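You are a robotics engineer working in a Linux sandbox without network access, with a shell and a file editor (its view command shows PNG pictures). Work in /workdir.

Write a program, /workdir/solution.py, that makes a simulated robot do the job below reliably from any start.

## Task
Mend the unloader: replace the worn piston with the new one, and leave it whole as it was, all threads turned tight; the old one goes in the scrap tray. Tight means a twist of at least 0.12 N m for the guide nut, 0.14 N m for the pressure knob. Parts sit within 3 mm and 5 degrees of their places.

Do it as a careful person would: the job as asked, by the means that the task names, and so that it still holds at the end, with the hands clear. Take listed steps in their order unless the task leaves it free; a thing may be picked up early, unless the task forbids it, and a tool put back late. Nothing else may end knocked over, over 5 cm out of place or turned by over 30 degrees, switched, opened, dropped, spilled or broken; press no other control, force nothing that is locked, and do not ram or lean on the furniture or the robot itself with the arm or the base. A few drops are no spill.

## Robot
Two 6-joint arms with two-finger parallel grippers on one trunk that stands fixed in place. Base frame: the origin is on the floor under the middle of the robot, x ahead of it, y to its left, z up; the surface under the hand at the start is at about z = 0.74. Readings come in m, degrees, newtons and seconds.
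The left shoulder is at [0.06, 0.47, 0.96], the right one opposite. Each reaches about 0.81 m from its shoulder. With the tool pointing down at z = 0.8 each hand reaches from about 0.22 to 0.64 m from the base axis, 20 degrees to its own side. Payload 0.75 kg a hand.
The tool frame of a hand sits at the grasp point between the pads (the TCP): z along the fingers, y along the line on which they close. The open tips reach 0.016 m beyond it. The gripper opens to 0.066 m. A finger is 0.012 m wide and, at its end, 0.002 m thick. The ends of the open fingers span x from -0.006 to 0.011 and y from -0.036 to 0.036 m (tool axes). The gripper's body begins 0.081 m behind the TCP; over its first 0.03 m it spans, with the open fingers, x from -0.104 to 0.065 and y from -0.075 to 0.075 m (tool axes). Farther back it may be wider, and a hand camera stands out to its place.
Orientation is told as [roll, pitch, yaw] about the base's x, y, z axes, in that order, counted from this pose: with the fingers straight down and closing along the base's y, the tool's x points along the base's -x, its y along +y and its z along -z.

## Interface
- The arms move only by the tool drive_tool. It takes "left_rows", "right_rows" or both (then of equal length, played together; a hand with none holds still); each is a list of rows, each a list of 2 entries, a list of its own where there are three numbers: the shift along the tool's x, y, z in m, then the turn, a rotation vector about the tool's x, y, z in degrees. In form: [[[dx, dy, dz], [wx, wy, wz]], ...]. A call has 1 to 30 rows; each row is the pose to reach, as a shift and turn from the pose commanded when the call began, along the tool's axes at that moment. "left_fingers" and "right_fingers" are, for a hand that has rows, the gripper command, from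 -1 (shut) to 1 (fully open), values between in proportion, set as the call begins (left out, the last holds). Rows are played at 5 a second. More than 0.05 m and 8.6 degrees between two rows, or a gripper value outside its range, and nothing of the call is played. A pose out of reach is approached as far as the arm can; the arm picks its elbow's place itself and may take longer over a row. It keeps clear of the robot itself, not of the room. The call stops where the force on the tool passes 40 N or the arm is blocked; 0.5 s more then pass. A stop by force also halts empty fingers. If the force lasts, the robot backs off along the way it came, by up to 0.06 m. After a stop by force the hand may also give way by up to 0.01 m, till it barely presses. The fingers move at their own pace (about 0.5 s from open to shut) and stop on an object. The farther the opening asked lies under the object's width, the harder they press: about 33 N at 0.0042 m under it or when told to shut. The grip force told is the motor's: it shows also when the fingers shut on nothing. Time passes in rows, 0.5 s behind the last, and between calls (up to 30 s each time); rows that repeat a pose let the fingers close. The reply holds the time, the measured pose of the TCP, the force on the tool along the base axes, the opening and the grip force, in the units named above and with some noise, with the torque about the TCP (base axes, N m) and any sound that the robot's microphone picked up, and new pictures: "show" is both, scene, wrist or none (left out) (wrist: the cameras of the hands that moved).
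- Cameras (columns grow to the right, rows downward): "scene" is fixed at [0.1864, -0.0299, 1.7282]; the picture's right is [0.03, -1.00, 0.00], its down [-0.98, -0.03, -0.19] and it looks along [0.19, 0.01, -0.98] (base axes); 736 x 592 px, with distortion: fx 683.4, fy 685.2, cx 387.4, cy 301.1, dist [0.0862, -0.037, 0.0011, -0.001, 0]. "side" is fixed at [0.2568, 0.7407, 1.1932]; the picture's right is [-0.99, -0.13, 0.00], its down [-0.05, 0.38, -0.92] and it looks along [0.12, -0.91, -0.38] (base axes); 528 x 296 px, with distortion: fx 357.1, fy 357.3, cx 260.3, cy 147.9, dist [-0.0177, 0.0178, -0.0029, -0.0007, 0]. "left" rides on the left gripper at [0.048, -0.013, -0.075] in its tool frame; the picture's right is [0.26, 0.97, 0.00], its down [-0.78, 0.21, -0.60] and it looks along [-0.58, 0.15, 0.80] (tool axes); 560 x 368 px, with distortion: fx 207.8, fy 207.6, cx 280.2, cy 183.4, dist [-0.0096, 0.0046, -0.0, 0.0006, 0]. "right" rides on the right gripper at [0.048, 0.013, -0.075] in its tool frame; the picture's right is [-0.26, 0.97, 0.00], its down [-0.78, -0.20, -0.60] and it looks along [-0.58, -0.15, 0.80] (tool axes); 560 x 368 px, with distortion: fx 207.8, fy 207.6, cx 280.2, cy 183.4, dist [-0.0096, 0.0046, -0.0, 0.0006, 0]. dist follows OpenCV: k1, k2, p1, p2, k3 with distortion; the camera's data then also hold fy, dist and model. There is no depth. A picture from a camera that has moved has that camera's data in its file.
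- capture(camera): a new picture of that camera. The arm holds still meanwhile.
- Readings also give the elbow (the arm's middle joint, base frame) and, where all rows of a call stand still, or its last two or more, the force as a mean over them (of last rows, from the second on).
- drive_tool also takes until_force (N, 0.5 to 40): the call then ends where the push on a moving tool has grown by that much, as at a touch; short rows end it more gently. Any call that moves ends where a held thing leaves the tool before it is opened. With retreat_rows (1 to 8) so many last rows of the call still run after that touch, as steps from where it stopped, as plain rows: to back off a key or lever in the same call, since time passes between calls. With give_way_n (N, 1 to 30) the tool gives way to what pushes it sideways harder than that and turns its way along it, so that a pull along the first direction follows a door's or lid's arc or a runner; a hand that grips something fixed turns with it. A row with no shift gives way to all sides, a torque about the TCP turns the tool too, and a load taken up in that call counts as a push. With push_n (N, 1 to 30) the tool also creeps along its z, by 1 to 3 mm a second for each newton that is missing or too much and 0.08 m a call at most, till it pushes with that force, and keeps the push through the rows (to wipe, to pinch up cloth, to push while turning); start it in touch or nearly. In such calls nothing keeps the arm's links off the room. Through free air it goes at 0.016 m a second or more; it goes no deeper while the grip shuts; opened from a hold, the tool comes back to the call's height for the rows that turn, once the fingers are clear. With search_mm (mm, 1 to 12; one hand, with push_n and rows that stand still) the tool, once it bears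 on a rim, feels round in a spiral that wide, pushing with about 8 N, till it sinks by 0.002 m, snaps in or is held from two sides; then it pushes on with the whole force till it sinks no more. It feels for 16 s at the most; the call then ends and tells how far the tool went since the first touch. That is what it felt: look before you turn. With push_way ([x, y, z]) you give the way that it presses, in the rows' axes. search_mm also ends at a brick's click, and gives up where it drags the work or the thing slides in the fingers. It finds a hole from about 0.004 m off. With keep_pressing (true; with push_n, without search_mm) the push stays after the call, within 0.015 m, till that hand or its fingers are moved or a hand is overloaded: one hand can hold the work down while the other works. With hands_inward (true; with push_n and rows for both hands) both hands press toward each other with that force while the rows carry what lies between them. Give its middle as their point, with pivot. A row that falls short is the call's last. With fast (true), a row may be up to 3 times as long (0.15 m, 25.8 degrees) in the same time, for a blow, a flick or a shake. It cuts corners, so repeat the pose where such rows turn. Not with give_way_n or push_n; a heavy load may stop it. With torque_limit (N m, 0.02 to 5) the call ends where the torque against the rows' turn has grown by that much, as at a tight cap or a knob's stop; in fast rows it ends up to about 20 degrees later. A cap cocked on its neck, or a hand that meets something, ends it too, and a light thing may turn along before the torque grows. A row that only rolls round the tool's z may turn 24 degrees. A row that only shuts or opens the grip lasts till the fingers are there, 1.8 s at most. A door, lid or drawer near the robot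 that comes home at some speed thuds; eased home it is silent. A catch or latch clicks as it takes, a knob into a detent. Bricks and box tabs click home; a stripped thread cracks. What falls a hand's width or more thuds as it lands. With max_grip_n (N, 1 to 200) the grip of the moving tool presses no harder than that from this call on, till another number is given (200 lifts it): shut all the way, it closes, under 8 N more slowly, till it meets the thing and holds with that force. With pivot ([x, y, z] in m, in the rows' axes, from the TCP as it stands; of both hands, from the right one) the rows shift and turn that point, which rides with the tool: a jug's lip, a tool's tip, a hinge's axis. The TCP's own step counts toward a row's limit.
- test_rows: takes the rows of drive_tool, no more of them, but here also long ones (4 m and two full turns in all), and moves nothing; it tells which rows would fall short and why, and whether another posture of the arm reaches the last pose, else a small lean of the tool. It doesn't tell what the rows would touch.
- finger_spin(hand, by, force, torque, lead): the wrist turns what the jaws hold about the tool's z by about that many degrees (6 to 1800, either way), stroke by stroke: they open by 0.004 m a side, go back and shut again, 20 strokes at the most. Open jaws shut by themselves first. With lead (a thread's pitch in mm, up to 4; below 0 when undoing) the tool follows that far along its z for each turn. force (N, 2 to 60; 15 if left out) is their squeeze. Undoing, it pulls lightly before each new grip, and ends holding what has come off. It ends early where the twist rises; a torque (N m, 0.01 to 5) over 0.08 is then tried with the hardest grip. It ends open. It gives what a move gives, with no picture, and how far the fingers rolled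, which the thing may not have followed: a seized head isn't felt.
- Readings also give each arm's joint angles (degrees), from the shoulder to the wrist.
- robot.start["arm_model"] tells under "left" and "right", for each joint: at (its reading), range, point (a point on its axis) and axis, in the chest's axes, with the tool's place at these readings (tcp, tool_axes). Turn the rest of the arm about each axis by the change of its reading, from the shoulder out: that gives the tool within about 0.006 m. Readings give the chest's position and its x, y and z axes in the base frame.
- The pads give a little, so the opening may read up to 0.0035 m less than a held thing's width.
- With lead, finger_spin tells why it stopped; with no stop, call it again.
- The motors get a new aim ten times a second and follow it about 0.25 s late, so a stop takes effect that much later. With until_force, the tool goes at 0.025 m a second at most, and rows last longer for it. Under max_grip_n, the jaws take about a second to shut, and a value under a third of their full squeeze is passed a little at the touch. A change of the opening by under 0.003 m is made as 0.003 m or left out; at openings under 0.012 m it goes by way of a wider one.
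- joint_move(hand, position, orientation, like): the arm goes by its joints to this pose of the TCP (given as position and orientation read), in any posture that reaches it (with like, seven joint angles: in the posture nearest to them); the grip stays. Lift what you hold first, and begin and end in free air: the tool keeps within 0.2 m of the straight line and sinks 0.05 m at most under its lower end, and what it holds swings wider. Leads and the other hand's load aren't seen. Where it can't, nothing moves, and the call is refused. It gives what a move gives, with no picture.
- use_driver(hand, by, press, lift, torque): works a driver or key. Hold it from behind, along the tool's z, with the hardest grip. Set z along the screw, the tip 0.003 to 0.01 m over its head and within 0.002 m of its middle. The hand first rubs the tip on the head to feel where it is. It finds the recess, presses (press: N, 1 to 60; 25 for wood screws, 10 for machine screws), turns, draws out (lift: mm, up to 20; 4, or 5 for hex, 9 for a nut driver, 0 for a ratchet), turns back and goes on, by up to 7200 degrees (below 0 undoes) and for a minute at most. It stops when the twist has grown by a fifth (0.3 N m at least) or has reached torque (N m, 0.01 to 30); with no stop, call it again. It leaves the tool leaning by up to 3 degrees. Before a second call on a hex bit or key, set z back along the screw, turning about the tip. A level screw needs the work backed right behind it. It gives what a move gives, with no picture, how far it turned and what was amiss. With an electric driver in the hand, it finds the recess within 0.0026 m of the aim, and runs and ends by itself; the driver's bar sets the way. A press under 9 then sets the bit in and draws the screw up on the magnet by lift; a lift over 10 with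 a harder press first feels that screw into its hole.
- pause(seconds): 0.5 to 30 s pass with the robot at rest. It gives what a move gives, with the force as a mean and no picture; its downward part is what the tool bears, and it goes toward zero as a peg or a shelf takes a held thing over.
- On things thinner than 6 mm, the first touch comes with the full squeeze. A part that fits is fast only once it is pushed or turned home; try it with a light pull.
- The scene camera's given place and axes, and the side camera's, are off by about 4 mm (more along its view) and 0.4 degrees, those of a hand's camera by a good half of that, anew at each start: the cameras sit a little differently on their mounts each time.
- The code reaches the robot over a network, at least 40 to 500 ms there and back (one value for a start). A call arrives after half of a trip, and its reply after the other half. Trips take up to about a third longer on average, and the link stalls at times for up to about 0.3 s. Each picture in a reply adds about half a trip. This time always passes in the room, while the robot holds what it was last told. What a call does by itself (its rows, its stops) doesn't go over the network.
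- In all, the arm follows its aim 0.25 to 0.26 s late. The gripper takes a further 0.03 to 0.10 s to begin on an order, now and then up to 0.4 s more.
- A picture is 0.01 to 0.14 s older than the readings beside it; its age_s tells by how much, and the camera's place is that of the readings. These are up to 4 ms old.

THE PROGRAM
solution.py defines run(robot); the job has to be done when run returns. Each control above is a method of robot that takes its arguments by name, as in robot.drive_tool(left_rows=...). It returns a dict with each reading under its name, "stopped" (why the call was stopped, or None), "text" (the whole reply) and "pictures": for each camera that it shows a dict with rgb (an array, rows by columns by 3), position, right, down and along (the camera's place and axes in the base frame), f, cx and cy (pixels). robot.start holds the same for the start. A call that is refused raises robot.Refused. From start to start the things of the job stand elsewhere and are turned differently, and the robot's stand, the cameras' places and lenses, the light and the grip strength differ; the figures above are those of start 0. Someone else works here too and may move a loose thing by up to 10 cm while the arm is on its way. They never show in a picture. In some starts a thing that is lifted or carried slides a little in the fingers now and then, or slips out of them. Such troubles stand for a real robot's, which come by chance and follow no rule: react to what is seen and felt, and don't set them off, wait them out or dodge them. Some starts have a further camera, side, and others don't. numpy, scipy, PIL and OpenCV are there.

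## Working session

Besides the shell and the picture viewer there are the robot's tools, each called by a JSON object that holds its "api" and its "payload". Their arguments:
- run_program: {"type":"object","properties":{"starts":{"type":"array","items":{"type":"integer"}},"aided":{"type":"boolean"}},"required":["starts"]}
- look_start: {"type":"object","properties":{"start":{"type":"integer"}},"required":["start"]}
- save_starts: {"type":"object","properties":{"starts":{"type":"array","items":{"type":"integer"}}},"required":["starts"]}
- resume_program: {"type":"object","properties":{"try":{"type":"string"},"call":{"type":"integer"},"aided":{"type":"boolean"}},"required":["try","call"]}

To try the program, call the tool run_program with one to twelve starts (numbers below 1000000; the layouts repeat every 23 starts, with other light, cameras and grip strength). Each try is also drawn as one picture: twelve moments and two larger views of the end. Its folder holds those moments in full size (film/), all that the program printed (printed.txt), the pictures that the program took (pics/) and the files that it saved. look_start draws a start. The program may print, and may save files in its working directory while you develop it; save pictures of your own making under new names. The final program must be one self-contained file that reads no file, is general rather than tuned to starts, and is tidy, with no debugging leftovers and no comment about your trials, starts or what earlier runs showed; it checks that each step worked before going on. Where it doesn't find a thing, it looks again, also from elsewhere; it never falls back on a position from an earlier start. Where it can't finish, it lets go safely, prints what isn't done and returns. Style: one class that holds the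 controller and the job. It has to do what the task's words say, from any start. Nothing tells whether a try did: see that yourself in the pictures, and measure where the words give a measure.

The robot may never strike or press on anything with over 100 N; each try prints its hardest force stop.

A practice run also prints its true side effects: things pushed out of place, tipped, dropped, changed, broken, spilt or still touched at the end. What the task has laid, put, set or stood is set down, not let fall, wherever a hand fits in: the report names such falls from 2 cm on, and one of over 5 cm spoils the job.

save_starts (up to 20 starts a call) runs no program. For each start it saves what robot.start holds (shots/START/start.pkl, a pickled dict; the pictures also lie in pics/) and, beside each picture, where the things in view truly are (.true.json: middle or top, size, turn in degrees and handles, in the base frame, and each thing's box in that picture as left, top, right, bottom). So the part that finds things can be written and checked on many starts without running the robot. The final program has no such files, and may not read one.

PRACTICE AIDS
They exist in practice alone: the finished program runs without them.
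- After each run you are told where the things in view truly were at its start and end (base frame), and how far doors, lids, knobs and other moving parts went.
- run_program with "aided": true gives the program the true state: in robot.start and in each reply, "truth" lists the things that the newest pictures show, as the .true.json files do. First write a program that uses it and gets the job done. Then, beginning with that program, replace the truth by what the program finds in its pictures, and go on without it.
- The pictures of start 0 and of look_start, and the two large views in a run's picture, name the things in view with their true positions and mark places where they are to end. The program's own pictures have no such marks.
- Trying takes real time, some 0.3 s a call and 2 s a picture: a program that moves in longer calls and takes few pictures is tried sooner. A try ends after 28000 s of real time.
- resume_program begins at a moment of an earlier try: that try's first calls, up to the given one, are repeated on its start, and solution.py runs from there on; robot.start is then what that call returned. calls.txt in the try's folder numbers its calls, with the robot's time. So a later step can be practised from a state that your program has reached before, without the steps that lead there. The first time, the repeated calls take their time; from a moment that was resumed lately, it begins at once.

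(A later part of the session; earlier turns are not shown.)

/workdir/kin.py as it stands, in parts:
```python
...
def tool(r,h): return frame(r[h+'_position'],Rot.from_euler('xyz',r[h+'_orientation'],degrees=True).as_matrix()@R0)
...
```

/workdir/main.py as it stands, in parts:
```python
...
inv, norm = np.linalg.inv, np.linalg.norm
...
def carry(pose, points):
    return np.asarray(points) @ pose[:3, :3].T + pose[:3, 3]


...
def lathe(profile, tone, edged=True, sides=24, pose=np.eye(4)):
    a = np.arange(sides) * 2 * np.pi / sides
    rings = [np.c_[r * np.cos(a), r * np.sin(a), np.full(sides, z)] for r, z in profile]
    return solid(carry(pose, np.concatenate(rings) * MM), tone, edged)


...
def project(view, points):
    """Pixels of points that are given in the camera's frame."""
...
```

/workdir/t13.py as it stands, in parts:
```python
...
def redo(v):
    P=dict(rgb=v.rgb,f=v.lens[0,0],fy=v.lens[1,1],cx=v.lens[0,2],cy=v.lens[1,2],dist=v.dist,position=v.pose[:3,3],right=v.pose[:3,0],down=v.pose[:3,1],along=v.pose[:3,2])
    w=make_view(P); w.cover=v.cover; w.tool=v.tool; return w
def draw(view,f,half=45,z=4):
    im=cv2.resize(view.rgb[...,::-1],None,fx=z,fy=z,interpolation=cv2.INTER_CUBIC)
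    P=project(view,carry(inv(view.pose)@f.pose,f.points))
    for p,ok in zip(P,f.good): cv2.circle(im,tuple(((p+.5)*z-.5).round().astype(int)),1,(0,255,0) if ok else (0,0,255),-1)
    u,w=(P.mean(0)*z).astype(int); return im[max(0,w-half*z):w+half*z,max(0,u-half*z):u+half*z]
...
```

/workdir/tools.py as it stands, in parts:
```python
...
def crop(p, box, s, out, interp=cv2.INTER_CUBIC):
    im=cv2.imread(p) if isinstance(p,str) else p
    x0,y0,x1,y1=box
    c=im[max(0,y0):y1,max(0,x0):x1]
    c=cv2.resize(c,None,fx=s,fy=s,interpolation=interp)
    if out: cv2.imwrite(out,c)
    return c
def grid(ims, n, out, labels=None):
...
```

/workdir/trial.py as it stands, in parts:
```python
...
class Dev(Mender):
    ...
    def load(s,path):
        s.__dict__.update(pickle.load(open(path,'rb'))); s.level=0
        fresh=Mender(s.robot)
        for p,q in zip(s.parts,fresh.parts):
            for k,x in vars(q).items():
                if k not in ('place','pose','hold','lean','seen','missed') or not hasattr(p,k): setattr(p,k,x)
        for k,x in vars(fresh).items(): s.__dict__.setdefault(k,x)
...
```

```bash
cd /workdir && sed -n 420,790p main.py
```

```text
    """Tries the whole unloader on each red patch; the leaflet's drawings of it don't fit."""
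    shape = VALVE + placed(KNOB, frame(UP * 52 * MM))
    fits = []
    for patch in regions(overhead(view, view.tones["red"], 0.1) > 0.5, 6e-4)[:6]:
        fits.append(match(view, shape, upright(GRID[patch].mean(0)), 0.018, np.arange(-90, 90, 6) * DEG))
    found = max(fits, key=lambda f: f.count * f.share, default=None)
    return found.pose if found and found.share > 0.55 and found.count > 80 else None


def find_tray(view):
    yellow = overhead(view, view.tones["brass"], 0.018) > 0.45
    for patch in regions(cv2.morphologyEx(yellow.astype(np.uint8), cv2.MORPH_OPEN, disc(2 * MM)), 0.006):
        centre, size, angle = cv2.minAreaRect(GRID[patch][:, :2].astype(np.float32) / MM)
        if norm(np.sort(size) - [120, 150]) < 25:
            return upright([*np.multiply(centre, MM), TABLE], (angle + 90 * (size[0] > size[1])) * DEG)
    return None


def likely_spots(view, part, strange):
    """Where the part may be, best first: unexplained spots in its colour, with little else around them."""
    def blurred(chart, radius):
        return cv2.GaussianBlur(chart.astype(np.float32), (0, 0), radius / CELL)

    def standing_out(level):
        chart = cv2.morphologyEx(overhead(view, view.tones[part.tone], level), cv2.MORPH_TOPHAT, disc(3 * part.radius))
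        return chart * read_map(strange, sighted(view, GRID + UP * level, TABLE))

    level = min(part.height / 2, 20 * MM)
    body = standing_out(level)
    chart = blurred(body, part.radius / 2)
    if part.shape is NEW_PISTON:
        chart = np.sqrt(chart * blurred(standing_out(part.height), 2.5 * MM)) - 1.5 * blurred(body, 16 * MM)
    chart *= read_map(blurred(~strange, part.radius + 16 * MM) ** 3, sighted(view, GRID + UP * level, TABLE))
    spots = []
    while len(spots) < 4 and chart.max() > 0.002:
        spots.append(GRID.reshape(-1, 3)[chart.argmax()])
        chart[distances(spots[-1]) < 0.035] = 0
    return spots


# ---------------------------------------------------------------- an arm and its errors

JOINTS = [0, 1, 3, 4, 5, 6]
# Spread of the errors: six joint zeros, the camera's mount, the arm's base, and the sag of three joints.
ERROR_SPREAD = np.r_[[0.8 * DEG] * 3, [2.5 * DEG] * 3, [2.5 * MM] * 3, [0.25 * DEG] * 3,
                     [10 * MM] * 2, 3 * MM, [0.3 * DEG] * 2, 1 * DEG, [0.4 * DEG] * 3]


def make_arm(start, hand):
    model = start["arm_model"][hand]
    chest = frame(start["chest position"], squared(start["chest axes"]))
    axes = np.array(model["axis"])[JOINTS] @ chest[:3, :3].T
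    return Record(zero=np.radians(model["at"])[JOINTS], limits=np.radians(model["range"])[JOINTS],
                  points=carry(chest, model["point"])[JOINTS], axes=axes / norm(axes, axis=1)[:, None],
                  tool=chest @ frame(model["tcp"], squared(model["tool_axes"])), error=np.zeros(len(ERROR_SPREAD)),
                  aim=None, doubt=1.0, mount=None, fingers=None, sightings=[])


def chain(arm, angles):
    """The tool's pose as the motors tell it, and its Jacobian."""
    pose, points, axes = np.eye(4), [], []
    for point, axis, turn in zip(arm.points, arm.axes, angles - arm.zero):
        points.append(carry(pose, point))
        axes.append(pose[:3, :3] @ axis)
        rotation = spin(axis * turn)
        pose = pose @ frame(point - rotation @ point, rotation)
    pose = pose @ arm.tool
    axes = np.array(axes)
    return pose, np.r_[np.cross(axes, pose[:3, 3] - points).T, axes.T]


def true_chain(arm, angles, error=None):
    """The same with the arm's errors taken in."""
    error = arm.error if error is None else error
    lever = chain(arm, angles)[1][2]
    bent = angles + error[:6]
    bent[[1, 2, 4]] += error[18:21] * lever[[1, 2, 4]] / [0.55, 0.3, 0.2]
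    pose, slope = chain(arm, bent)
    base = frame(arm.points[1]) @ nudge(error[12:18]) @ frame(-arm.points[1])
    return base @ pose, slope


def solve(arm, goal, angles, kinematics=true_chain):
    """The joint angles near the given ones that reach goal, and whether they do. The elbow stays bent."""
    low, high = arm.limits[:, 0] + np.array([3, 3, 12, 3, 3, 3]) * DEG, arm.limits[:, 1] - 3 * DEG
    for _ in range(30):
        pose, slope = kinematics(arm, angles)
        miss = gap(goal, pose)
        if np.abs(miss).max() < 2e-6:
            break
        step = np.linalg.solve(slope.T @ slope + 1e-6 * np.eye(6), slope.T @ miss)
        angles = np.clip(angles + step / max(1, np.abs(step).max() / 0.3), low, high)
    return angles, np.abs(miss).max() < 1e-4


def reaches(arm, goal):
    """Whether the arm gets there without being stretched out or having its wrist in line."""
    angles, reached = solve(arm, goal, arm.zero)
    return reached and angles[2] > 28 * DEG and angles[4] > 20 * DEG


def bearing(arm, point):
    way = point[:2] - arm.points[1][:2]
    return np.arctan2(way[1], way[0])


def friction_band(arm, angles):
    """How far each joint's aim may lie below and above the joint before it follows."""
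    lever = abs(chain(arm, angles)[1][2, 1])
    return np.array([[-0.15, -0.15 - 1.7 * lever, -0.35, -0.2, -0.2, -0.2],
                     [0.15, 0.1 + 0.9 * lever, 0.35, 0.2, 0.2, 0.2]]) * DEG


def camera_pose(arm, angles, error=None):
    error = arm.error if error is None else error
    return true_chain(arm, angles, error)[0] @ nudge(error[6:12]) @ arm.mount


def whitener(found, shift, turn):
    return inv(np.linalg.cholesky(inv(found.information) + np.diag(np.square([shift] * 3 + [turn] * 3))))


def recalibrate(arm, valve):
    """Fits the arm's errors to what its camera has seen of the fingers and of the valve."""
    def misses(error):
        out = [error / ERROR_SPREAD, arm.fingers[1] @ (error[6:12] - arm.fingers[0])]
        for angles, seen, weight in arm.sightings:
            miss = weight @ gap(inv(seen) @ inv(camera_pose(arm, angles, error)) @ valve, np.eye(4))
            out.append(miss / (1 + miss @ miss / 30) ** 0.25)
        return np.concatenate(out)

    for _ in range(4):
        miss = misses(arm.error)
        slope = np.stack([(misses(arm.error + 1e-3 * e) - miss) / 1e-3 for e in np.diag(ERROR_SPREAD)], 1)
        arm.error = arm.error - ERROR_SPREAD * np.linalg.lstsq(slope, miss, rcond=None)[0]


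# ---------------------------------------------------------------- the job

PAD = 8 * MM            # the pads grip this far beyond the TCP
SPARE = 17 * MM         # the fingers open this much wider than a part
HOVER = TABLE + 0.142   # the TCP is this high when a part clears the valve
WRIST = 165 * DEG       # a stroke runs between minus and plus this wrist angle
TIGHT = 0.31            # twist to be read on a thread: twice what is asked, as the reading includes friction
LEANS = np.array([0, 10, 20, 30]) * DEG
# Views of the valve for calibration: turn from the arm's bearing, distance back, height, lean.
VANTAGES = [(0, 60, 180, 0), (45, 50, 160, 5), (-45, 50, 160, 5), (0, 80, 125, 10), (0, 0, 150, 0),
            (70, 60, 150, 10), (-70, 60, 150, 10), (0, 60, 140, 20), (20, 20, 145, 0)]
PROBES = [np.zeros(3)] + [spin(UP * turn * DEG) @ [radius * MM, 0, 0]
                          for radius, first in ((2, 0), (3.6, 30)) for turn in first + np.r_[0, 180, 60, 240, 120, 300]]


def grasp_pose(part, foot, yaw, lean):
    return pointing(foot + UP * part.pad, yaw, lean) @ frame(-UP * PAD)


def room(pose, points, heights):
    """The least height of points, which ride on pose, over what is under them."""
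    points = carry(pose, points)
    return (points[:, 2] - TABLE - read_map(heights, points)).min()


class Mender:
    """The controller and the job. A LookupError is a trouble to recover from, a RuntimeError ends the job."""

    def __init__(self, robot):
        self.robot, self.now = robot, robot.start
        self.knob = make_part("pressure knob", KNOB, "red", width=39.5, pad=15, seat=52, loose=58, run=1450)
        self.spring = make_part("spring", SPRING, "blue", width=20, pad=18, seat=79, squeeze=15)
        self.nut = make_part("guide nut", NUT, "brass", width=23.3, pad=15, seat=62, loose=65, run=1080, flats=True)
        self.worn = make_part("worn piston", WORN_PISTON, "rust", width=8.7, pad=50, seat=40)
        self.new = make_part("new piston", NEW_PISTON, "light", width=8.7, pad=50, seat=40)
        self.new.place = "lost"
        self.parts = [self.knob, self.spring, self.nut, self.worn, self.new]
        self.arms = {hand: make_arm(robot.start, hand) for hand in HANDS}
        self.hand = self.worker = self.held = self.valve = self.tray = None
        self.scene = self.bare = self.strange = None
        self.ground = np.zeros(CELLS, np.float32)

    # ------------------------------------------------------------ the steps

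    def mend(self):
        steps = [("find the things", self.prepare)]
        for part in (self.knob, self.spring, self.nut):
            steps.append((f"take off the {part.name}", lambda part=part: self.take_off(part)))
        steps.append(("scrap the worn piston", lambda: self.bring(self.worn, "tray")))
        for part in (self.new, self.nut, self.spring, self.knob):
            steps.append((f"fit the {part.name}", lambda part=part: self.fit_part(part)))
        steps.append(("check the result", self.inspect))
        try:
            while steps:
                steps[0][1]()
                steps.pop(0)
            print("The unloader is mended.")
        except (RuntimeError, LookupError, self.robot.Refused) as reason:
            print(f"Stopped: {reason}. Not done: {', '.join(name for name, _ in steps)}.")
            self.let_go()

    def prepare(self):
        for self.hand in HANDS:
            self.arm.aim = self.angles()
            self.find_fingers(make_view(self.robot.start["pictures"][self.hand]))
        for self.hand in HANDS:
            self.park()
        self.survey()
        self.worker = min(HANDS, key=lambda hand: norm(self.arms[hand].points[1] - self.valve[:3, 3]))
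        self.search(self.new)

    def take_off(self, part):
        if part.run:
            self.unscrew(part, part.run + 100 * DEG)
        self.bring(part, "table")

    def fit_part(self, part):
        for _ in range(3):
            self.bring(part, "valve")
            if not part.run:
                return
            turned, tight = self.screw_on(part)
            if tight and turned > 0.7 * part.run:
                return
            print(f"The {part.name} did not run down its thread; it comes off again.")
            self.unscrew(part, min(turned, part.run) + 200 * DEG)
            self.bring(part, "table")
        raise RuntimeError(f"the {part.name} does not take its thread")

    def inspect(self):
        self.survey()

    def let_go(self):
        """Sets down what is held and takes the hand away."""
        try:
            if self.held:
                self.bring(self.held, "table")
            self.set_fingers(0.066)
            self.park()
        except (RuntimeError, LookupError, self.robot.Refused) as reason:
            print(f"The hand is not clear: {reason}.")

    # ------------------------------------------------------------ threads

    def unscrew(self, part, angle):
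        self.approach_thread(part)
        while angle > 0:
            self.regrip(part, WRIST)
            turned = -self.roll(-WRIST - self.angles()[5])
            self.follow_thread(part, -turned)
            angle -= max(turned, 60 * DEG)
        self.unwind(part)

    def screw_on(self, part):
        """Runs the part down its thread. Returns how far it turned, and whether it ended tight."""
        self.approach_thread(part)
        total, tight = 0.0, False
        for _ in range(int(part.run / (1.7 * WRIST)) + 4):
            self.regrip(part, -WRIST)
            turned = self.roll(WRIST - self.angles()[5], torque_limit=0.08)
            self.follow_thread(part, turned)
            total += turned
            tight = bool(self.now["stopped"]) and self.tighten(part)
            if tight:
                break
        self.unwind(part)
        return total, tight

    def tighten(self, part):
        if self.angles()[5] > WRIST - 45 * DEG:
            self.regrip(part, 0)
        self.set_fingers(0, 200)
        for _ in range(16):
            self.roll(2.5 * DEG)
            if self.twist() > TIGHT:
                self.send([self.arm.aim] * 3)
                if self.twist() > TIGHT - 0.04:
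                    self.roll(self.angles()[5] - self.arm.aim[5])
                    return True
        return False

    def twist(self):
        return self.now[self.hand + "_wrist_torque"][2]

    def approach_thread(self, part):
        self.use(self.worker)
        yaw = bearing(self.arm, self.valve[:3, 3])
        yaw += wrapped(heading(part.pose) - yaw, 60 * DEG) * part.flats
        self.travel(grasp_pose(part, part.pose[:3, 3], yaw, 0), part.width + SPARE)

    def follow_thread(self, part, turned):
        z = part.pose[2, 3] - TABLE - (part.loose - part.seat) * turned / part.run
        part.pose = upright(self.valve[:3, 3] + UP * np.clip(z, part.seat, part.loose), heading(self.pose()))

    def unwind(self, part, wrist=0.0):
        """Lets the part go and rolls the wrist to about that angle, from flat to flat."""
        self.set_fingers(part.width + SPARE)
        way = wrist - self.angles()[5]
        self.roll(np.trunc(way / (60 * DEG) + 0.08 * np.sign(way)) * 60 * DEG if part.flats else way)

    def regrip(self, part, wrist):
        self.unwind(part, wrist)
        for _ in range(5):
            self.settle(grasp_pose(part, part.pose[:3, 3], heading(self.pose()), 0), 0.9 * MM)
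            self.set_fingers(0, 20)
            excess = self.opening() - part.width
            if abs(excess) < 2.2 * MM:
                return
            self.set_fingers(part.width + SPARE)
            if 0 < excess < 4.8 * MM:
                self.roll(-np.sign(self.angles()[5]) * 20 * DEG)
            else:
                part.pose[2, 3] += np.sign(excess) * 3 * MM
        raise RuntimeError(f"the fingers get no proper grip on the {part.name}")

    # ------------------------------------------------------------ carrying

    def bring(self, part, place):
        """Takes the part to the valve, the tray or a free spot on the table, whatever befalls it on the way."""
        for _ in range(8):
            try:
                if part.place == "lost":
                    self.search(part)
                hand, lean, reached, foot = self.plan(part, "table" if self.held and place == "valve" else place)
                self.use(hand)
                if not self.held:
                    self.pick(part, lean)
                self.put(part, reached, foot)
                if reached == place:
                    return
            except LookupError as trouble:
                print(f"{str(trouble).capitalize()}; looking again.")
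                self.survey()
        raise RuntimeError(f"the {part.name} did not get to the {place}")

    def plan(self, part, place):
        """The hand, its lean, and the place and spot that it takes the part to: the table, if on the way."""
        hands = [self.hand] if self.held else sorted(HANDS, key=lambda hand: hand != self.worker)
        taker = self.worker
        if place == "tray":
            taker = min(HANDS, key=lambda hand: norm(self.arms[hand].points[1] - self.tray[:3, 3]))
        for target in dict.fromkeys((place, "table")):
            for hand in hands:
                if hand != self.worker and "valve" in (target, part.place):
                    continue
                for lean in [part.lean] if self.held else LEANS[:3 if target == "valve" else 4]:
                    if not self.held and self.stance(hand, part, part.pose[:3, 3], lean, part.flats) is None:
                        continue
                    for foot in self.spots(part, target, hand, lean, taker):
                        if self.stance(hand, part, foot, lean) is not None:
                            return hand, lean, target, foot
        raise RuntimeError(f"no hand can take the {part.name} to the {place}")

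    def spots(self, part, place, hand, lean, taker):
        """Spots for the part's foot, best first. On the table the hand taker has to reach them, too."""
        if place == "valve":
            return [self.valve[:3, 3] + UP * part.loose]
        if place == "tray":
            within = np.abs(carry(inv(self.tray), GRID)[..., :2])
            score, allowed = -norm(within, axis=2), (within < [0.038, 0.053]).all(2)
        else:
            clear = depth(self.bare & (relief(self.things(part)) == 0)) - part.radius
            away = distances(self.valve[:3, 3])
            score = np.minimum(clear, 0.05) - 0.15 * away
            allowed = (clear > 0.015) & (away > 0.095) & (away < 0.26) & (GRID[..., 0] > 0.24)
            allowed &= self.within_reach(taker, LEANS[1])
        score = np.where(allowed & self.within_reach(hand, lean), score, -np.inf)
        found = []
        while len(found) < 8 and score.max() > -np.inf:
            found.append(GRID.reshape(-1, 3)[score.argmax()] + UP * TRAY_FLOOR * (place == "tray"))
            score[distances(found[-1]) < 0.02] = -np.inf
        return found

    def within_reach(self, hand, lean):
```

```bash
cd /workdir && sed -n 790,1160p main.py
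```

```text
    def within_reach(self, hand, lean):
        arm = self.arms[hand]
        yaw = bearing(arm, self.valve[:3, 3])
        way = spin(UP * yaw)[:, 0]
        farthest = next((radius for radius in np.arange(0.72, 0.4, -0.01)
                         if reaches(arm, at_height(pointing(arm.points[1] + way * radius, yaw, lean), HOVER))), 0)
        return distances(arm.points[1]) < farthest - 3 * MM

    def stance(self, hand, part, foot, lean, on_flats=False):
        """A pose from which the hand can hold the part over foot, clear of all else; or None."""
        arm = self.arms[hand]
        heights, points = self.heights(part), hand_points(part.width + SPARE)
        ahead = bearing(arm, foot)
        turns = np.array([0, 20, -20, 40, -40, 60, -60, 80, -80]) * DEG
        if on_flats:
            turns = wrapped(heading(part.pose) - ahead, 60 * DEG) + np.array([0, 60, -60]) * DEG
        for margin in (10 * MM, 2 * MM):
            for turn in turns:
                pose = grasp_pose(part, foot, ahead + turn, lean)
                beside = points[:, 2] < 0.01
                if (room(pose, points[beside], heights) > margin and room(pose, points[~beside], heights) > 0
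                        and reaches(arm, pose) and reaches(arm, at_height(pose, HOVER))):
                    return pose
        return None

    def pick(self, part, lean):
        for _ in range(4):
            grasp = self.stance(self.hand, part, part.pose[:3, 3], lean, part.flats)
            if grasp is None:
                raise LookupError(f"the {part.name} is not where the hand can get it")
            if part.place == "valve" or norm(gap(grasp, self.pose())[:2]) < 8 * MM and part.seen:
                break
            self.travel(at_height(grasp, part.pose[2, 3] + part.height + 0.03), part.width + SPARE)
            self.locate(part)
        part.seen = False
        self.travel(grasp, part.width + SPARE)
        self.settle(grasp, 0.8 * MM)
        self.set_fingers(0, part.squeeze)
        if abs(self.opening() - part.width) > 3.5 * MM:
            self.set_fingers(part.width + SPARE)
            if part.place != "valve":
                part.place = "lost"
            raise LookupError(f"the fingers did not shut on the {part.name}")
        tool, fitted = self.pose(), part.place == "valve"
        part.hold, part.lean = inv(tool) @ upright(part.pose[:3, 3], heading(tool)), lean
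        part.hold[1, 3] = 0
        if fitted and part.run:
            self.move(shifted(tool, UP * 8 * MM), free=False)
            if self.pose()[2, 3] < tool[2, 3] + 3 * MM:
                self.move(tool, free=False)
                self.set_fingers(part.width + SPARE)
                self.unscrew(part, 200 * DEG)
                return self.pick(part, lean)
        self.held, part.place = part, "hand"
        if not fitted:
            self.check_hold([1.5 * MM, 0.7 * MM, 0.3 * MM, 1e-5, 1e-5, 1e-5])
        rise = self.stack_top() + 8 * MM - part.pose[2, 3] if fitted else 0.03
        self.move(shifted(tool, UP * rise), 0.012, free=not fitted)

    def put(self, part, place, foot):
        grasp = self.stance(self.hand, part, foot, part.lean)
        if grasp is None:
            raise LookupError(f"there is no room for the {part.name}")
        tool = upright(foot, heading(grasp)) @ inv(part.hold)
        over = self.stack_top() + 12 * MM - foot[2] if place == "valve" else 0.045
        self.travel(shifted(tool, UP * over))
        self.check_hold([1 * MM, 0.5 * MM, 4 * MM, 0.5 * DEG, 2 * DEG, 1e-5])
        tool = upright(foot, heading(grasp)) @ inv(part.hold)
        if place == "valve":
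            self.insert(part, tool, self.stack_top() - foot[2])
        else:
            if place == "tray":
                self.check_tray(foot)
            self.move(shifted(tool, UP * 10 * MM), 0.015)
            if self.sink(tool) > 12 * MM:
                raise LookupError(f"something is in the way of the {part.name}")
            foot = np.r_[(self.pose() @ part.hold)[:2, 3], foot[2]]
        part.pose, part.place, self.held = upright(foot, heading(self.pose())), place, None
        self.set_fingers(part.width + SPARE)

    def insert(self, part, tool, height):
        """Lowers the part into its place from height over tool. Where it meets a rim, it tries beside it."""
        for probe in PROBES:
            self.settle(shifted(tool, probe + UP * (height + 6 * MM)), 0.6 * MM)
            height = self.sink(shifted(tool, probe))
            if height < 5 * MM:
                return
            self.move(shifted(tool, probe + UP * (height + 6 * MM)))
        raise LookupError(f"the {part.name} does not go into its place")

    def sink(self, tool):
        """Goes down to tool and a little farther, or till the part bears on something. Returns the height left."""
        height = self.pose()[2, 3] - tool[2, 3]
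        for _ in range(12):
            before, aim = height, max(height - 11 * MM, -5 * MM)
            self.move(shifted(tool, UP * aim), 0.006, free=False)
            height = self.pose()[2, 3] - tool[2, 3]
            if height < 1.5 * MM or before - height < 0.3 * (before - aim):
                break
        return height

    def stack_top(self):
        shapes = placed(VALVE, self.valve) + self.fitted_parts()
        return max(s.corners[:, 2].max() for s in shapes)

    # ------------------------------------------------------------ seeing

    def look(self, camera=None):
        view = make_view(self.robot.capture(camera=camera or self.hand)["pictures"][camera or self.hand])
        if camera is None:
            view.angles = solve(self.arm, view.pose @ inv(self.arm.mount), self.angles(), chain)[0]
            view.pose, view.tool = camera_pose(self.arm, view.angles), true_chain(self.arm, view.angles)[0]
            view.cover = placed(finger_solids(self.opening(), "finger", 1.2, 50), inv(view.pose) @ view.tool)
        return view

    def fitted_parts(self):
        return [s for part in self.parts if part.place == "valve"
                for s in placed(part.shape, part.pose, part is self.knob)]

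    def things(self, without=None):
        """The solids of all known things that are not in the hand."""
        if self.valve is None:
            return []
        return placed(VALVE, self.valve) + placed(TRAY, self.tray) + [
            s for part in self.parts if part.place not in ("lost", "hand") and part is not without
            for s in placed(part.shape, part.pose)]

    def heights(self, without=None):
        return cv2.dilate(np.maximum(self.ground, relief(self.things(without))), disc(4 * MM))

    def survey(self):
        """Takes the hand away and maps the table with the scene camera."""
        self.park()
        for _ in range(3):
            self.scene = self.look("scene")
            valve = find_valve(self.scene) if self.valve is None else self.valve
            tray = find_tray(self.scene)
            if valve is not None and tray is not None:
                break
        else:
            raise RuntimeError("the unloader or the tray is not to be seen")
        if self.valve is None:
            for part in self.parts:
                part.pose = valve @ frame(UP * part.seat)
        self.valve, self.tray = valve, tray
        self.bare = bare_table(self.scene, valve)
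        self.strange = ~self.bare & ~grown(hidden(self.scene, self.things()), 5 * MM)
        self.ground = np.clip(1.5 * depth(self.strange), 0.04, 0.27).astype(np.float32) * self.strange

    def search(self, part):
        spots = likely_spots(self.scene, part, self.strange)
        spots.sort(key=lambda spot: sum(norm(spot - missed) < 0.015 for missed in part.missed))
        if not spots:
            raise LookupError(f"the {part.name} is not to be seen")
        part.pose, part.place = upright(spots[0]), "table"
        covered = grown(hidden(self.scene, placed(part.shape, part.pose)), 8 * MM)
        self.ground *= ~covered

    def locate(self, part):
        """Finds the part with the hand's camera: from here, or else from farther back."""
        turns = np.array([0, 20, 40]) * DEG if part.flats else (0,)
        for span in (0.015, 0.03):
            view = self.look()
            view.cover += placed(self.things(part), inv(view.pose), False)
            found = match(view, part.shape, part.pose, span, turns)
            if found.share > 0.5 and found.count > 25:
                part.pose, part.seen = found.pose, True
                return
            if span < 0.03:
                self.travel(shifted(self.pose() @ frame((0.04, 0, 0)), UP * 0.02), 0.066)
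        part.place = "lost"
        part.missed.append(part.pose[:3, 3])
        raise LookupError(f"the {part.name} is not where it was")

    def check_hold(self, spread):
        """Measures how the part sits in the fingers."""
        part, view = self.held, self.look()
        view.cover += placed(self.things(), inv(view.pose), False)
        found = fit(view, part.shape, view.tool @ part.hold, spread)
        if found.share > 0.5 and found.count > 20:
            part.hold = inv(view.tool) @ found.pose
        return found

    def check_tray(self, foot):
        view = self.look()
        points = carry(inv(view.pose), GRID[distances(foot) < 0.018] + UP * TRAY_FLOOR)
        cover = view.cover + placed(self.held.shape, inv(view.pose) @ view.tool @ self.held.hold)
        pixels = project(view, points[first_hit(cover, points) < 0])
        yellow = map_coordinates(view.tones["brass"], pixels.T[::-1], order=1, mode="nearest") > 0.2
        if len(yellow) > 10 and yellow.mean() < 0.8:
            raise LookupError("the tray is not where it was")

    def find_fingers(self, view):
        """Learns from the open fingers how the camera sits on the hand."""
        self.arm.mount = view.pose = inv(self.reading()) @ view.pose
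        shape, grid = finger_solids(self.opening(), "tip", 0, 14), np.arange(-8, 8.1, 0.5) * MM
        guesses = best_guesses(view, shape, [np.eye(4)], np.array([frame((a, b, 0)) for a in grid for b in grid]), 2)
        found = max((fit(view, shape, np.eye(4), ERROR_SPREAD[6:12], start=gap(guess, np.eye(4))) for guess in guesses),
                    key=lambda f: f.count)
        self.arm.fingers = (-found.x, whitener(found, 0.3 * MM, 0.2 * DEG))
        recalibrate(self.arm, np.eye(4))

    def calibrate(self):
        """Views the valve from several sides, till the arm's model foretells where it shows."""
        for turn, back, height, lean in VANTAGES:
            self.travel(self.vantage(turn * DEG, back * MM, height * MM, lean * DEG), 0.066)
            miss = self.sight_valve()
            if len(self.arm.sightings) >= 5 and miss < 1.8 * MM:
                return
        if len(self.arm.sightings) < 4:
            raise RuntimeError(f"the {self.hand} camera does not make out the unloader")

    def vantage(self, turn, back, height, lean):
        """A pose that faces the valve; where that is too far, it leans out more and then stays back."""
        ahead = bearing(self.arm, self.valve[:3, 3])
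        way, across = spin(UP * ahead)[:, :2].T
        wanted = pointing(self.valve[:3, 3] + UP * height - spin(UP * turn) @ way * back, ahead + turn, lean)
        for step in range(40):
            extra = min(step * 5 * DEG, 30 * DEG - lean)
            pose = shifted(wanted, np.r_[-way * max(step - 6, 0) * 0.01, -across * extra])
            if reaches(self.arm, shifted(pose, way * 0.01)):
                break
        return pose

    def sight_valve(self):
        """Adds a view of the valve to the arm's calibration. Returns by how much the model had missed it."""
        view, shape = self.look(), VALVE + placed(self.fitted_parts(), inv(self.valve))
        grid = np.linspace(-1, 1, 41) * (0.08 if self.arm.sightings else 0.2)
        pans = np.array([frame(axes=spin([a, b, 0])) for a in grid for b in grid])
        found = max((fit(view, shape, guess, [0.02] * 3 + [0.1] * 3)
                     for guess in best_guesses(view, shape, [self.valve], pans, 2)), key=lambda f: f.count)
        if found.count < 80 or found.share < 0.6:
            return np.inf
        self.arm.sightings.append((view.angles, inv(view.pose) @ found.pose, whitener(found, 0.3 * MM, 0.15 * DEG)))
        recalibrate(self.arm, self.valve)
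        return norm(gap(found.pose, self.valve)[:3])

    # ------------------------------------------------------------ moving the hand that is in use

    @property
    def arm(self):
        return self.arms[self.hand]

    def use(self, hand):
        if hand != self.hand:
            self.park()
            self.hand = hand
        if not self.arm.sightings:
            self.calibrate()

    def park(self):
        goal = pointing([0.28, np.sign(self.arm.points[1][1]) * 0.42, 1.05], 0)
        if norm(gap(goal, self.pose())[:3]) > 0.04:
            self.travel(goal)

    def opening(self):
        return self.now[self.hand + "_opening"]

    def reading(self):
        axes = Rotation.from_euler("xyz", self.now[self.hand + "_orientation"], degrees=True).as_matrix()
        return frame(self.now[self.hand + "_position"], axes @ DOWN)

    def angles(self):
        """The joint angles, made finer with the help of the pose that is read."""
        told = np.radians(self.now[self.hand + "_joint angles"])[JOINTS]
        pose, slope = chain(self.arm, told)
        weight = np.r_[[1 / (0.1 * MM)] * 3, [1 / (0.05 * DEG)] * 3]
        rows = np.r_[slope * weight[:, None], np.eye(6) / (0.06 * DEG)]
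        return told + np.linalg.lstsq(rows, np.r_[gap(self.reading(), pose) * weight, np.zeros(6)], rcond=None)[0]

    def pose(self):
        return true_chain(self.arm, self.angles())[0]

    def travel(self, goal, opening=None):
        """Goes to goal over the top of whatever is in between."""
        start = self.pose()
        if norm(gap(goal, start)[:2]) < 0.012:
            return self.move(goal, 0.02, opening=opening)
        points, heights = hand_points(max(opening or 0, self.opening())), self.heights()
        if self.held:
            points = np.concatenate([points] + [carry(self.held.hold, s.corners) for s in self.held.shape])
        path = [start] + line(start, goal, 0.01)
        along = np.array([norm(gap(pose, start)[:2]) for pose in path])
        least = np.array([pose[2, 3] + 0.012 - room(pose, points, np.maximum(heights, 0.064)) for pose in path])
        raised = []
        for pose in [start] + line(start, goal, 0.026):
            apart = np.abs(along - norm(gap(pose, start)[:2]))
            raised.append(at_height(pose, max(pose[2, 3], (least - (apart - 0.04).clip(0)).max())))
        if raised[0][2, 3] > start[2, 3] + 6 * MM:
            self.move(raised[0], 0.02)
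        self.play(raised[1:], opening=opening)
        if raised[-1][2, 3] > goal[2, 3] + 3 * MM:
            if norm(gap(goal, self.pose())[:2]) > 3 * MM:
                self.move(raised[-1])
            self.move(goal, 0.02)

    def settle(self, goal, within):
        for _ in range(6):
            miss = gap(goal, self.pose())
            if norm(miss[:2]) < within and abs(miss[2]) < 1.6 * MM and norm(miss[3:]) < 0.7 * DEG:
                return
            self.move(goal)

    def move(self, goal, pace=0.03, free=True, opening=None):
        self.play(line(self.pose(), goal, pace), free, opening)

    def play(self, poses, free=True, opening=None):
        """Leads the joints through poses, aiming ahead of each by its friction. In free air the miss that
        is left at the end corrects the record of where the motors aim."""
        if len(poses) > 27:
            self.play(poses[:27], free, opening)
            return self.play(poses[27:], free)
        arm, before = self.arm, self.angles()
        angles, slack, aims = before, arm.aim - before, []
        for pose in poses:
            target = solve(arm, pose, angles)[0]
            low, high = friction_band(arm, target)
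            share = np.clip((target - angles) / (0.15 * DEG), -1, 1)
            slack = np.clip(slack, low, high)
            slack += np.abs(share) * (np.where(share > 0, high, low) - slack)
            angles = target
            aims.append(angles + slack)
        self.send(aims + [aims[-1]] * 2 + [angles], opening)
        if self.now["stopped"]:
            raise LookupError(f"the hand was stopped ({self.now['stopped']})")
        arm.doubt += (np.abs(angles - before)[1:5].max() / (10 * DEG)) ** 2 + 0.05
        if free:
            gain = arm.doubt / (arm.doubt + 1)
            arm.aim += gain * (self.angles() - angles)
            arm.doubt *= 1 - gain

    def set_fingers(self, opening, squeeze=200):
        self.send([self.arm.aim], opening, max_grip_n=squeeze)

    def roll(self, angle, **options):
        """Turns the last joint alone. Returns how far it went."""
        count, before = int(np.ceil(abs(angle) / (23.9 * DEG))), self.angles()[5]
        if count:
            rows = [[[0, 0, 0], [0, 0, angle / DEG * (k + 1) / count]] for k in range(count)]
            self.drive(rows, self.arm.aim + np.eye(6)[5] * angle, **options)
        return self.angles()[5] - before

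    def send(self, aims, opening=None, **options):
        origin = inv(chain(self.arm, self.arm.aim)[0])
        steps = [gap(origin @ chain(self.arm, aim)[0], np.eye(4)) for aim in aims]
        if opening is not None:
            options[self.hand + "_fingers"] = float(np.clip(opening / 0.033 - 1, -1, 1))
        self.drive([[step[:3].tolist(), np.degrees(step[3:]).tolist()] for step in steps], aims[-1], **options)

    def drive(self, rows, aim, **options):
        self.now = self.robot.drive_tool(**{self.hand + "_rows": rows}, **options)
        self.arm.aim = aim.copy()
        if self.now["stopped"]:
            self.arm.aim, self.arm.doubt = self.angles(), 1.0
        if self.held and self.opening() < self.held.width / 2:
            part, self.held = self.held, None
            part.place = "lost"
            raise LookupError(f"the {part.name} slipped out of the fingers")


def run(robot):
    Mender(robot).mend()
```

```bash
cd /workdir && ls runs | tail -5 && ls runs/018_start46 | grep -v -E '^(view_|state_)' && ls runs/018_start46/pics | head -8 && ls runs/018_start46/pics | wc -l && head -c 1500 runs/018_start46/calls.txt && du -sh runs && df -h /workdir | tail -1
```

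```text
016_start0
017_start48
017_start49
017_start54
018_start46
calls.txt
dev.txt
film
film.png
pics
printed.txt
solution.py
000_left.json
000_left.png
000_right.json
000_right.png
000_scene.json
000_scene.png
000_side.json
000_side.png
56
1 4.2 s drive_tool
2 8.2 s drive_tool
3 8.5 s capture
4 20.2 s drive_tool
5 20.4 s capture
6 23.8 s drive_tool
7 24.0 s capture
8 28.7 s drive_tool
9 28.9 s capture
10 32.6 s drive_tool
11 32.8 s capture
12 35.8 s drive_tool
13 36.1 s capture
14 39.1 s drive_tool
15 40.1 s drive_tool
16 42.2 s drive_tool
17 43.7 s drive_tool
18 45.3 s drive_tool
19 48.8 s drive_tool
20 49.9 s drive_tool
21 53.6 s drive_tool
22 55.1 s drive_tool
23 56.7 s drive_tool
24 58.2 s drive_tool
25 59.8 s drive_tool
26 63.3 s drive_tool
27 65.2 s drive_tool
28 68.8 s drive_tool
29 70.3 s drive_tool
30 71.8 s drive_tool
31 73.3 s drive_tool
32 74.9 s drive_tool
33 76.5 s drive_tool
34 78.1 s drive_tool
35 81.7 s drive_tool
36 82.8 s drive_tool
37 86.5 s drive_tool
38 88.1 s drive_tool
39 89.6 s drive_tool
40 91.1 s drive_tool
41 92.7 s drive_tool
42 96.2 s drive_tool
43 97.1 s drive_tool
44 100.7 s drive_tool
45 102.2 s drive_tool
46 103.8 s drive_tool
47 105.3 s drive_tool
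48 107.0 s drive_tool
49 110.5 s drive_tool
50 111.6 s drive_tool
51 113.8 s drive_tool
52 115.8 s drive_tool
53 117.3 s drive_tool
54 118.9 s drive_tool
55 120.6 s drive_tool
56 123.1 s drive_tool
57 124.7 s drive_tool
58 127.5 s drive_tool
59 129.4 s drive_tool
60 129.6 s capture
61 132.0 s drive_tool
62 133.9 s drive_tool
63 135.1 s drive_tool
64 138.0 s drive_tool
65 140.8 s drive_tool
66 142.3 s drive_tool
67 143.9 s drive_tool
68 145.5 s drive_tool
69 147.1 s drive_tool
70 149.0 s drive_tool
71 151.1 s drive_tool
72 153.9 s dri696M	runs
/dev/vda        252G  2.5G   79G   4% /
```

```bash
cd /workdir && grep -E "locate|check_hold" runs/018_start46/dev.txt | cut -c1-220; ls runs/018_start46/view_* | tr '\n' ' ' | sed 's#runs/018_start46/##g'
```

```text
[60 129s]    check_hold (1) = fit n120 0.96 x[-0.7 -0.1 -0.1 -0.4 -0.7  0. ] est [-126.7   -0.4   46.8] yaw 58 tilt 1.0 true [-126.    0.] yaw 122.0 tilt 0 z [ 47. 113.]
[74 156s]    check_hold (1) = fit n29 0.63 x[ 1.2  0.1 -3.2  0.1 -1.4  0. ] est [  25.  -128.8   44.4] yaw 34 tilt 1.7 true [  26. -130.] yaw -103.0 tilt 1 z [47. 79.]
[122 251s]    check_hold (1) = fit n16 0.31 x[-0.2  0.  -0.4 -0.  -0.1  0. ] est [-116.1   81.2   46.6] yaw 62 tilt 0.3 true [-116.   81.] yaw 92.0 tilt 0 z [47. 64.]
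[137 279s]   check_hold (1) = fit n58 0.81 x[ 0.7  0.1 -0.1  0.2 -1.8  0. ] est [-83.4 175.6  44.1] yaw 63 tilt 1.8 true [-83. 175.] yaw -74.0 tilt 1 z [ 45. 110.]
[144 290s]    locate (1)  est [-107.   -80.3   -0. ] yaw -0 tilt 0.0 true [-108.  -80.] yaw -164.0 tilt 0 z [ 0. 64.]
[151 300s]    check_hold (1) = fit n59 0.83 x[-0.2  0.1 -0.   0.  -0.  -0. ] est [-107.4  -80.2   -0. ] yaw 50 tilt 0.0 true [-107.  -80.] yaw -164.0 tilt 1 z [ 0. 64.]
[155 308s]    check_hold (1) = fit n46 0.68 x[ 0.2 -0.3  0.4  0.1 -1.1  0. ] est [ 1.5  0.7 77.2] yaw 47 tilt 0.9 true [2. 0.] yaw -167.0 tilt 1 z [ 77. 142.]
[165 326s]    locate (1)  est [-114.9   81.8    0. ] yaw 92 tilt 0.0 true [-115.   83.] yaw 91.0 tilt 0 z [ 0. 17.]
[171 334s]    check_hold (1) = fit n59 1.00 x[-0.8 -0.   0.1 -0.   0.   0. ] est [-115.5   81.3    0.1] yaw 32 tilt 0.0 true [-115.   82.] yaw 92.0 tilt 0 z [ 0. 17.]
[175 342s]    check_hold (1) = fit n42 0.91 x[-0.3 -0.   0.3 -0.  -0.2  0. ] est [ -0.4  -0.3 112.1] yaw 47 tilt 0.3 true [1. 0.] yaw 107.0 tilt 0 z [112. 129.]
[234 453s]    locate (1)  est [  24.2 -131.1   -0. ] yaw 34 tilt 0.0 true [  25. -131.] yaw -103.0 tilt 0 z [ 0. 32.]
[237 458s]    check_hold (1) = fit n27 0.56 x[-1.1  0.5 -0.1 -0.  -0.  -0. ] est [  22.6 -130.7   -0.1] yaw 34 tilt 0.0 true [  25. -131.] yaw -102.0 tilt 0 z [ 0. 32.]
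[241 465s]    check_hold (1) = fit n28 0.58 x[ 0.1  0.1 -0.4 -0.1  0.2  0. ] est [ -1.6  -0.3 115.6] yaw 47 tilt 0.7 true [1. 0.] yaw -89.0 tilt 0 z [117. 149.]
[254 488s]    locate (1)  est [-125.2   -1.4   -0. ] yaw 58 tilt 0.0 true [-126.    0.] yaw 121.0 tilt 0 z [ 0. 66.]
[263 502s]    check_hold (1) = fit n105 0.82 x[-0.5 -0.1 -0.3 -0.  -0.   0. ] est [-126.    -1.6   -0.3] yaw 58 tilt 0.0 true [-125.   -1.] yaw 121.0 tilt 0 z [ 0. 66.]
[267 509s]    check_hold (1) = fit n85 0.67 x[ 0.1 -0.2 -0.4 -0.2  0.6 -0. ] est [  0.5  -0.9 120.9] yaw 47 tilt 1.1 true [1. 0.] yaw 110.0 tilt 1 z [122. 189.]
view_003.pkl view_005.pkl view_007.pkl view_009.pkl view_011.pkl view_013.pkl view_060.pkl view_074.pkl view_122.pkl view_137.pkl view_138.pkl view_144.pkl view_151.pkl view_155.pkl view_165.pkl view_171.pkl view_175.pkl view_234.pkl view_237.pkl view_241.pkl view_254.pkl view_263.pkl view_267.pkl view_322.pkl 
```

```bash
cd /workdir && cat > t14.py <<'E'
from t13 import *
import sys
def loadv(run,n):
    d=pickle.load(open(f'runs/{run}/view_{n:03d}.pkl','rb')); v=Record(**d['view']); return redo(v),d
if __name__=='__main__':
  ims=[]
  for n in (122,165,171,175,74,234,237,241):
    v,d=loadv('018_start46',n)
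    name='guide nut' if n in(122,165,171,175) else 'spring'
    p=[q for q in d['parts'] if q[0]==name][0]
    pose=v.tool@p[3] if p[1]=='hand' else p[2]
    u,w=project(v,carry(inv(v.pose)@pose,[[0,0,.01]]))[0].astype(int)
    ims.append(crop(np.ascontiguousarray(v.rgb[...,::-1]),(u-40,w-40,u+40,w+40),5,None)); print(n,d['opening'])
  grid(ims,4,'v/a.jpg')
E
python t14.py
```

```text
122 0.0231
165 0.0407
171 0.0267
175 0.0267
74 0.0199
234 0.0372
237 0.0199
241 0.0199
```

View /workdir/v/a.jpg

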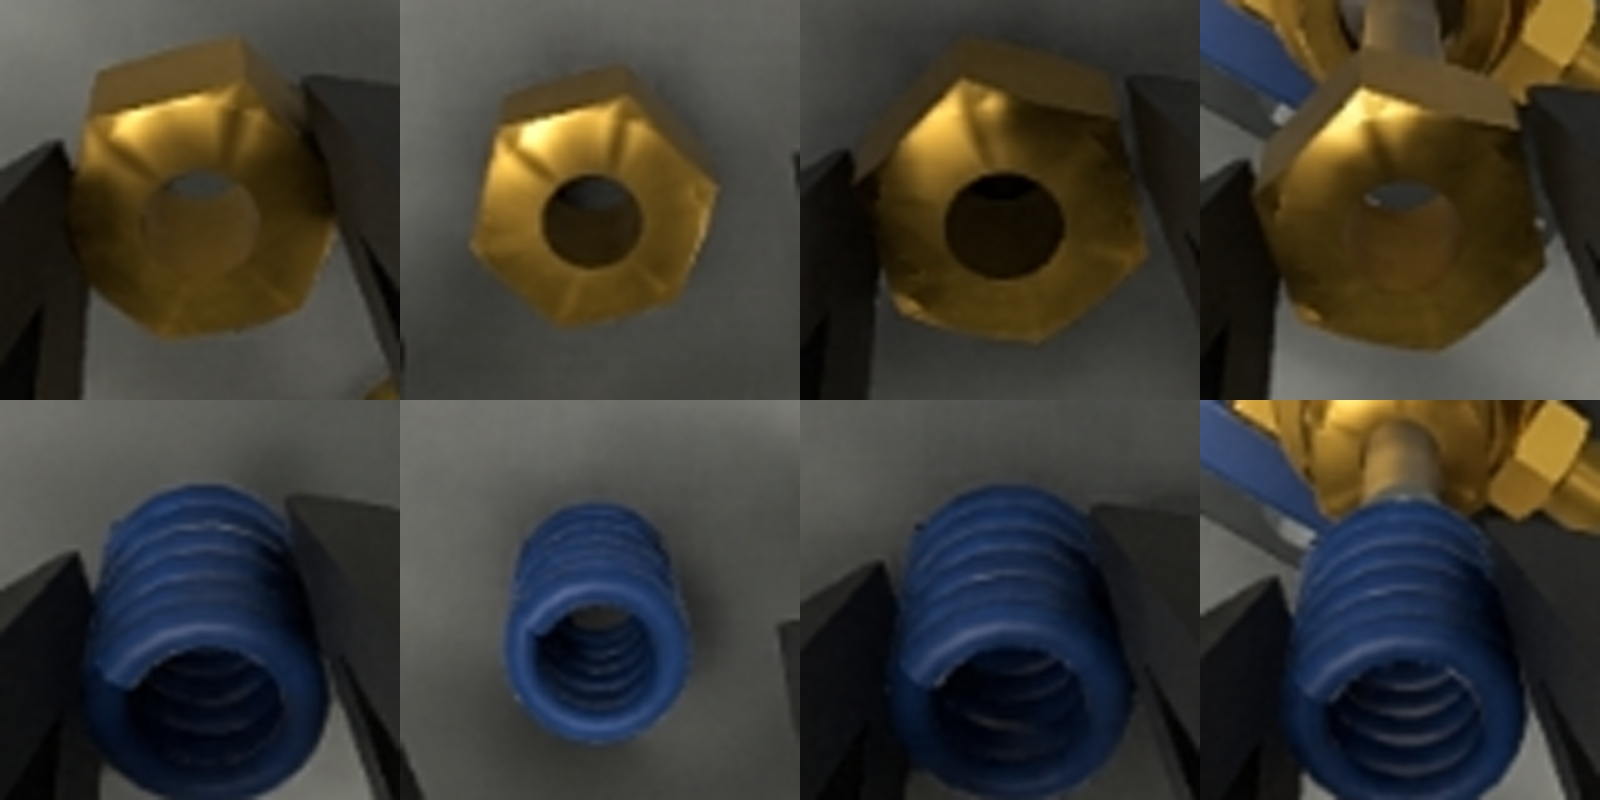

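```bash
cd /workdir && cat > t15.py <<'E'
from t14 import *
import itertools
V=[]
for n in (74,234,237,241):
    v,d=loadv('018_start46',n)
    p=[q for q in d['parts'] if q[0]=='spring'][0]
    pose=v.tool@p[3] if p[1]=='hand' else p[2]
    V.append((v,pose))
res=[]
for r,z0,z1,c in itertools.product((9.5,10,10.5,11),(0,1.5,3),(30.5,32,33.5),(1.5,)):
    S=[lathe([(r-1,z0),(r,z0+c),(r,z1-c),(r-1,z1)],'blue')]
    fs=[fit(v,S,pose,[.003,.003,.0003,1e-5,1e-5,1e-5]) for v,pose in V]
    res.append((sum(f.share for f in fs),r,z0,z1,[(f.count,round(f.share,2),(f.x[:3]*1e3).round(1).tolist()) for f in fs],fs))
res.sort(key=lambda r:-r[0])
for r in res[:6]: print(r[:5])
ims=[draw(v,f,45,5) for (v,_),f in zip(V,res[0][5])]+[draw(v,fit(v,SPRING,pose,[.003,.003,.0003,1e-5,1e-5,1e-5]),45,5) for v,pose in V]
grid(ims,4,'v/a.jpg')
E
python t15.py
```

```text
(np.float64(3.5699440121407795), 10, 1.5, 30.5, [(44, np.float64(0.94), [0.0, -0.2, -0.1]), (61, np.float64(0.9), [-0.6, -1.1, 0.1]), (40, np.float64(0.89), [0.5, 0.0, -0.1]), (39, np.float64(0.85), [1.5, -0.3, 0.0])])
(np.float64(3.3642512077294686), 10.5, 3, 30.5, [(28, np.float64(0.61), [-0.2, -0.6, -0.1]), (70, np.float64(1.0), [-0.6, -0.9, -0.1]), (40, np.float64(0.89), [0.3, -0.2, -0.2]), (39, np.float64(0.87), [1.4, -0.6, -0.1])])
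(np.float64(3.3270305258948993), 10, 3, 30.5, [(41, np.float64(0.93), [-0.3, 0.1, 0.0]), (47, np.float64(0.7), [-1.0, -1.2, 0.1]), (41, np.float64(0.91), [0.1, 0.1, 0.2]), (36, np.float64(0.78), [1.0, -0.3, 0.2])])
(np.float64(3.18321449792038), 10, 3, 32, [(25, np.float64(0.57), [-0.7, -0.4, -0.1]), (66, np.float64(0.97), [-1.0, -0.8, 0.1]), (38, np.float64(0.84), [-0.2, -0.2, -0.1]), (36, np.float64(0.8), [0.8, -0.5, -0.1])])
(np.float64(3.089344532279315), 9.5, 1.5, 32, [(38, np.float64(0.83), [-0.5, 0.2, -0.1]), (38, np.float64(0.58), [-0.7, -0.1, 0.1]), (41, np.float64(0.85), [0.0, 0.2, -0.1]), (40, np.float64(0.83), [1.0, -0.1, 0.0])])
(np.float64(3.0649616368286443), 10, 0, 30.5, [(28, np.float64(0.62), [0.4, -0.6, -0.1]), (60, np.float64(0.88), [-0.3, -0.9, 0.1]), (35, np.float64(0.78), [0.7, -0.0, -0.1]), (36, np.float64(0.78), [1.7, -0.3, -0.1])])
```

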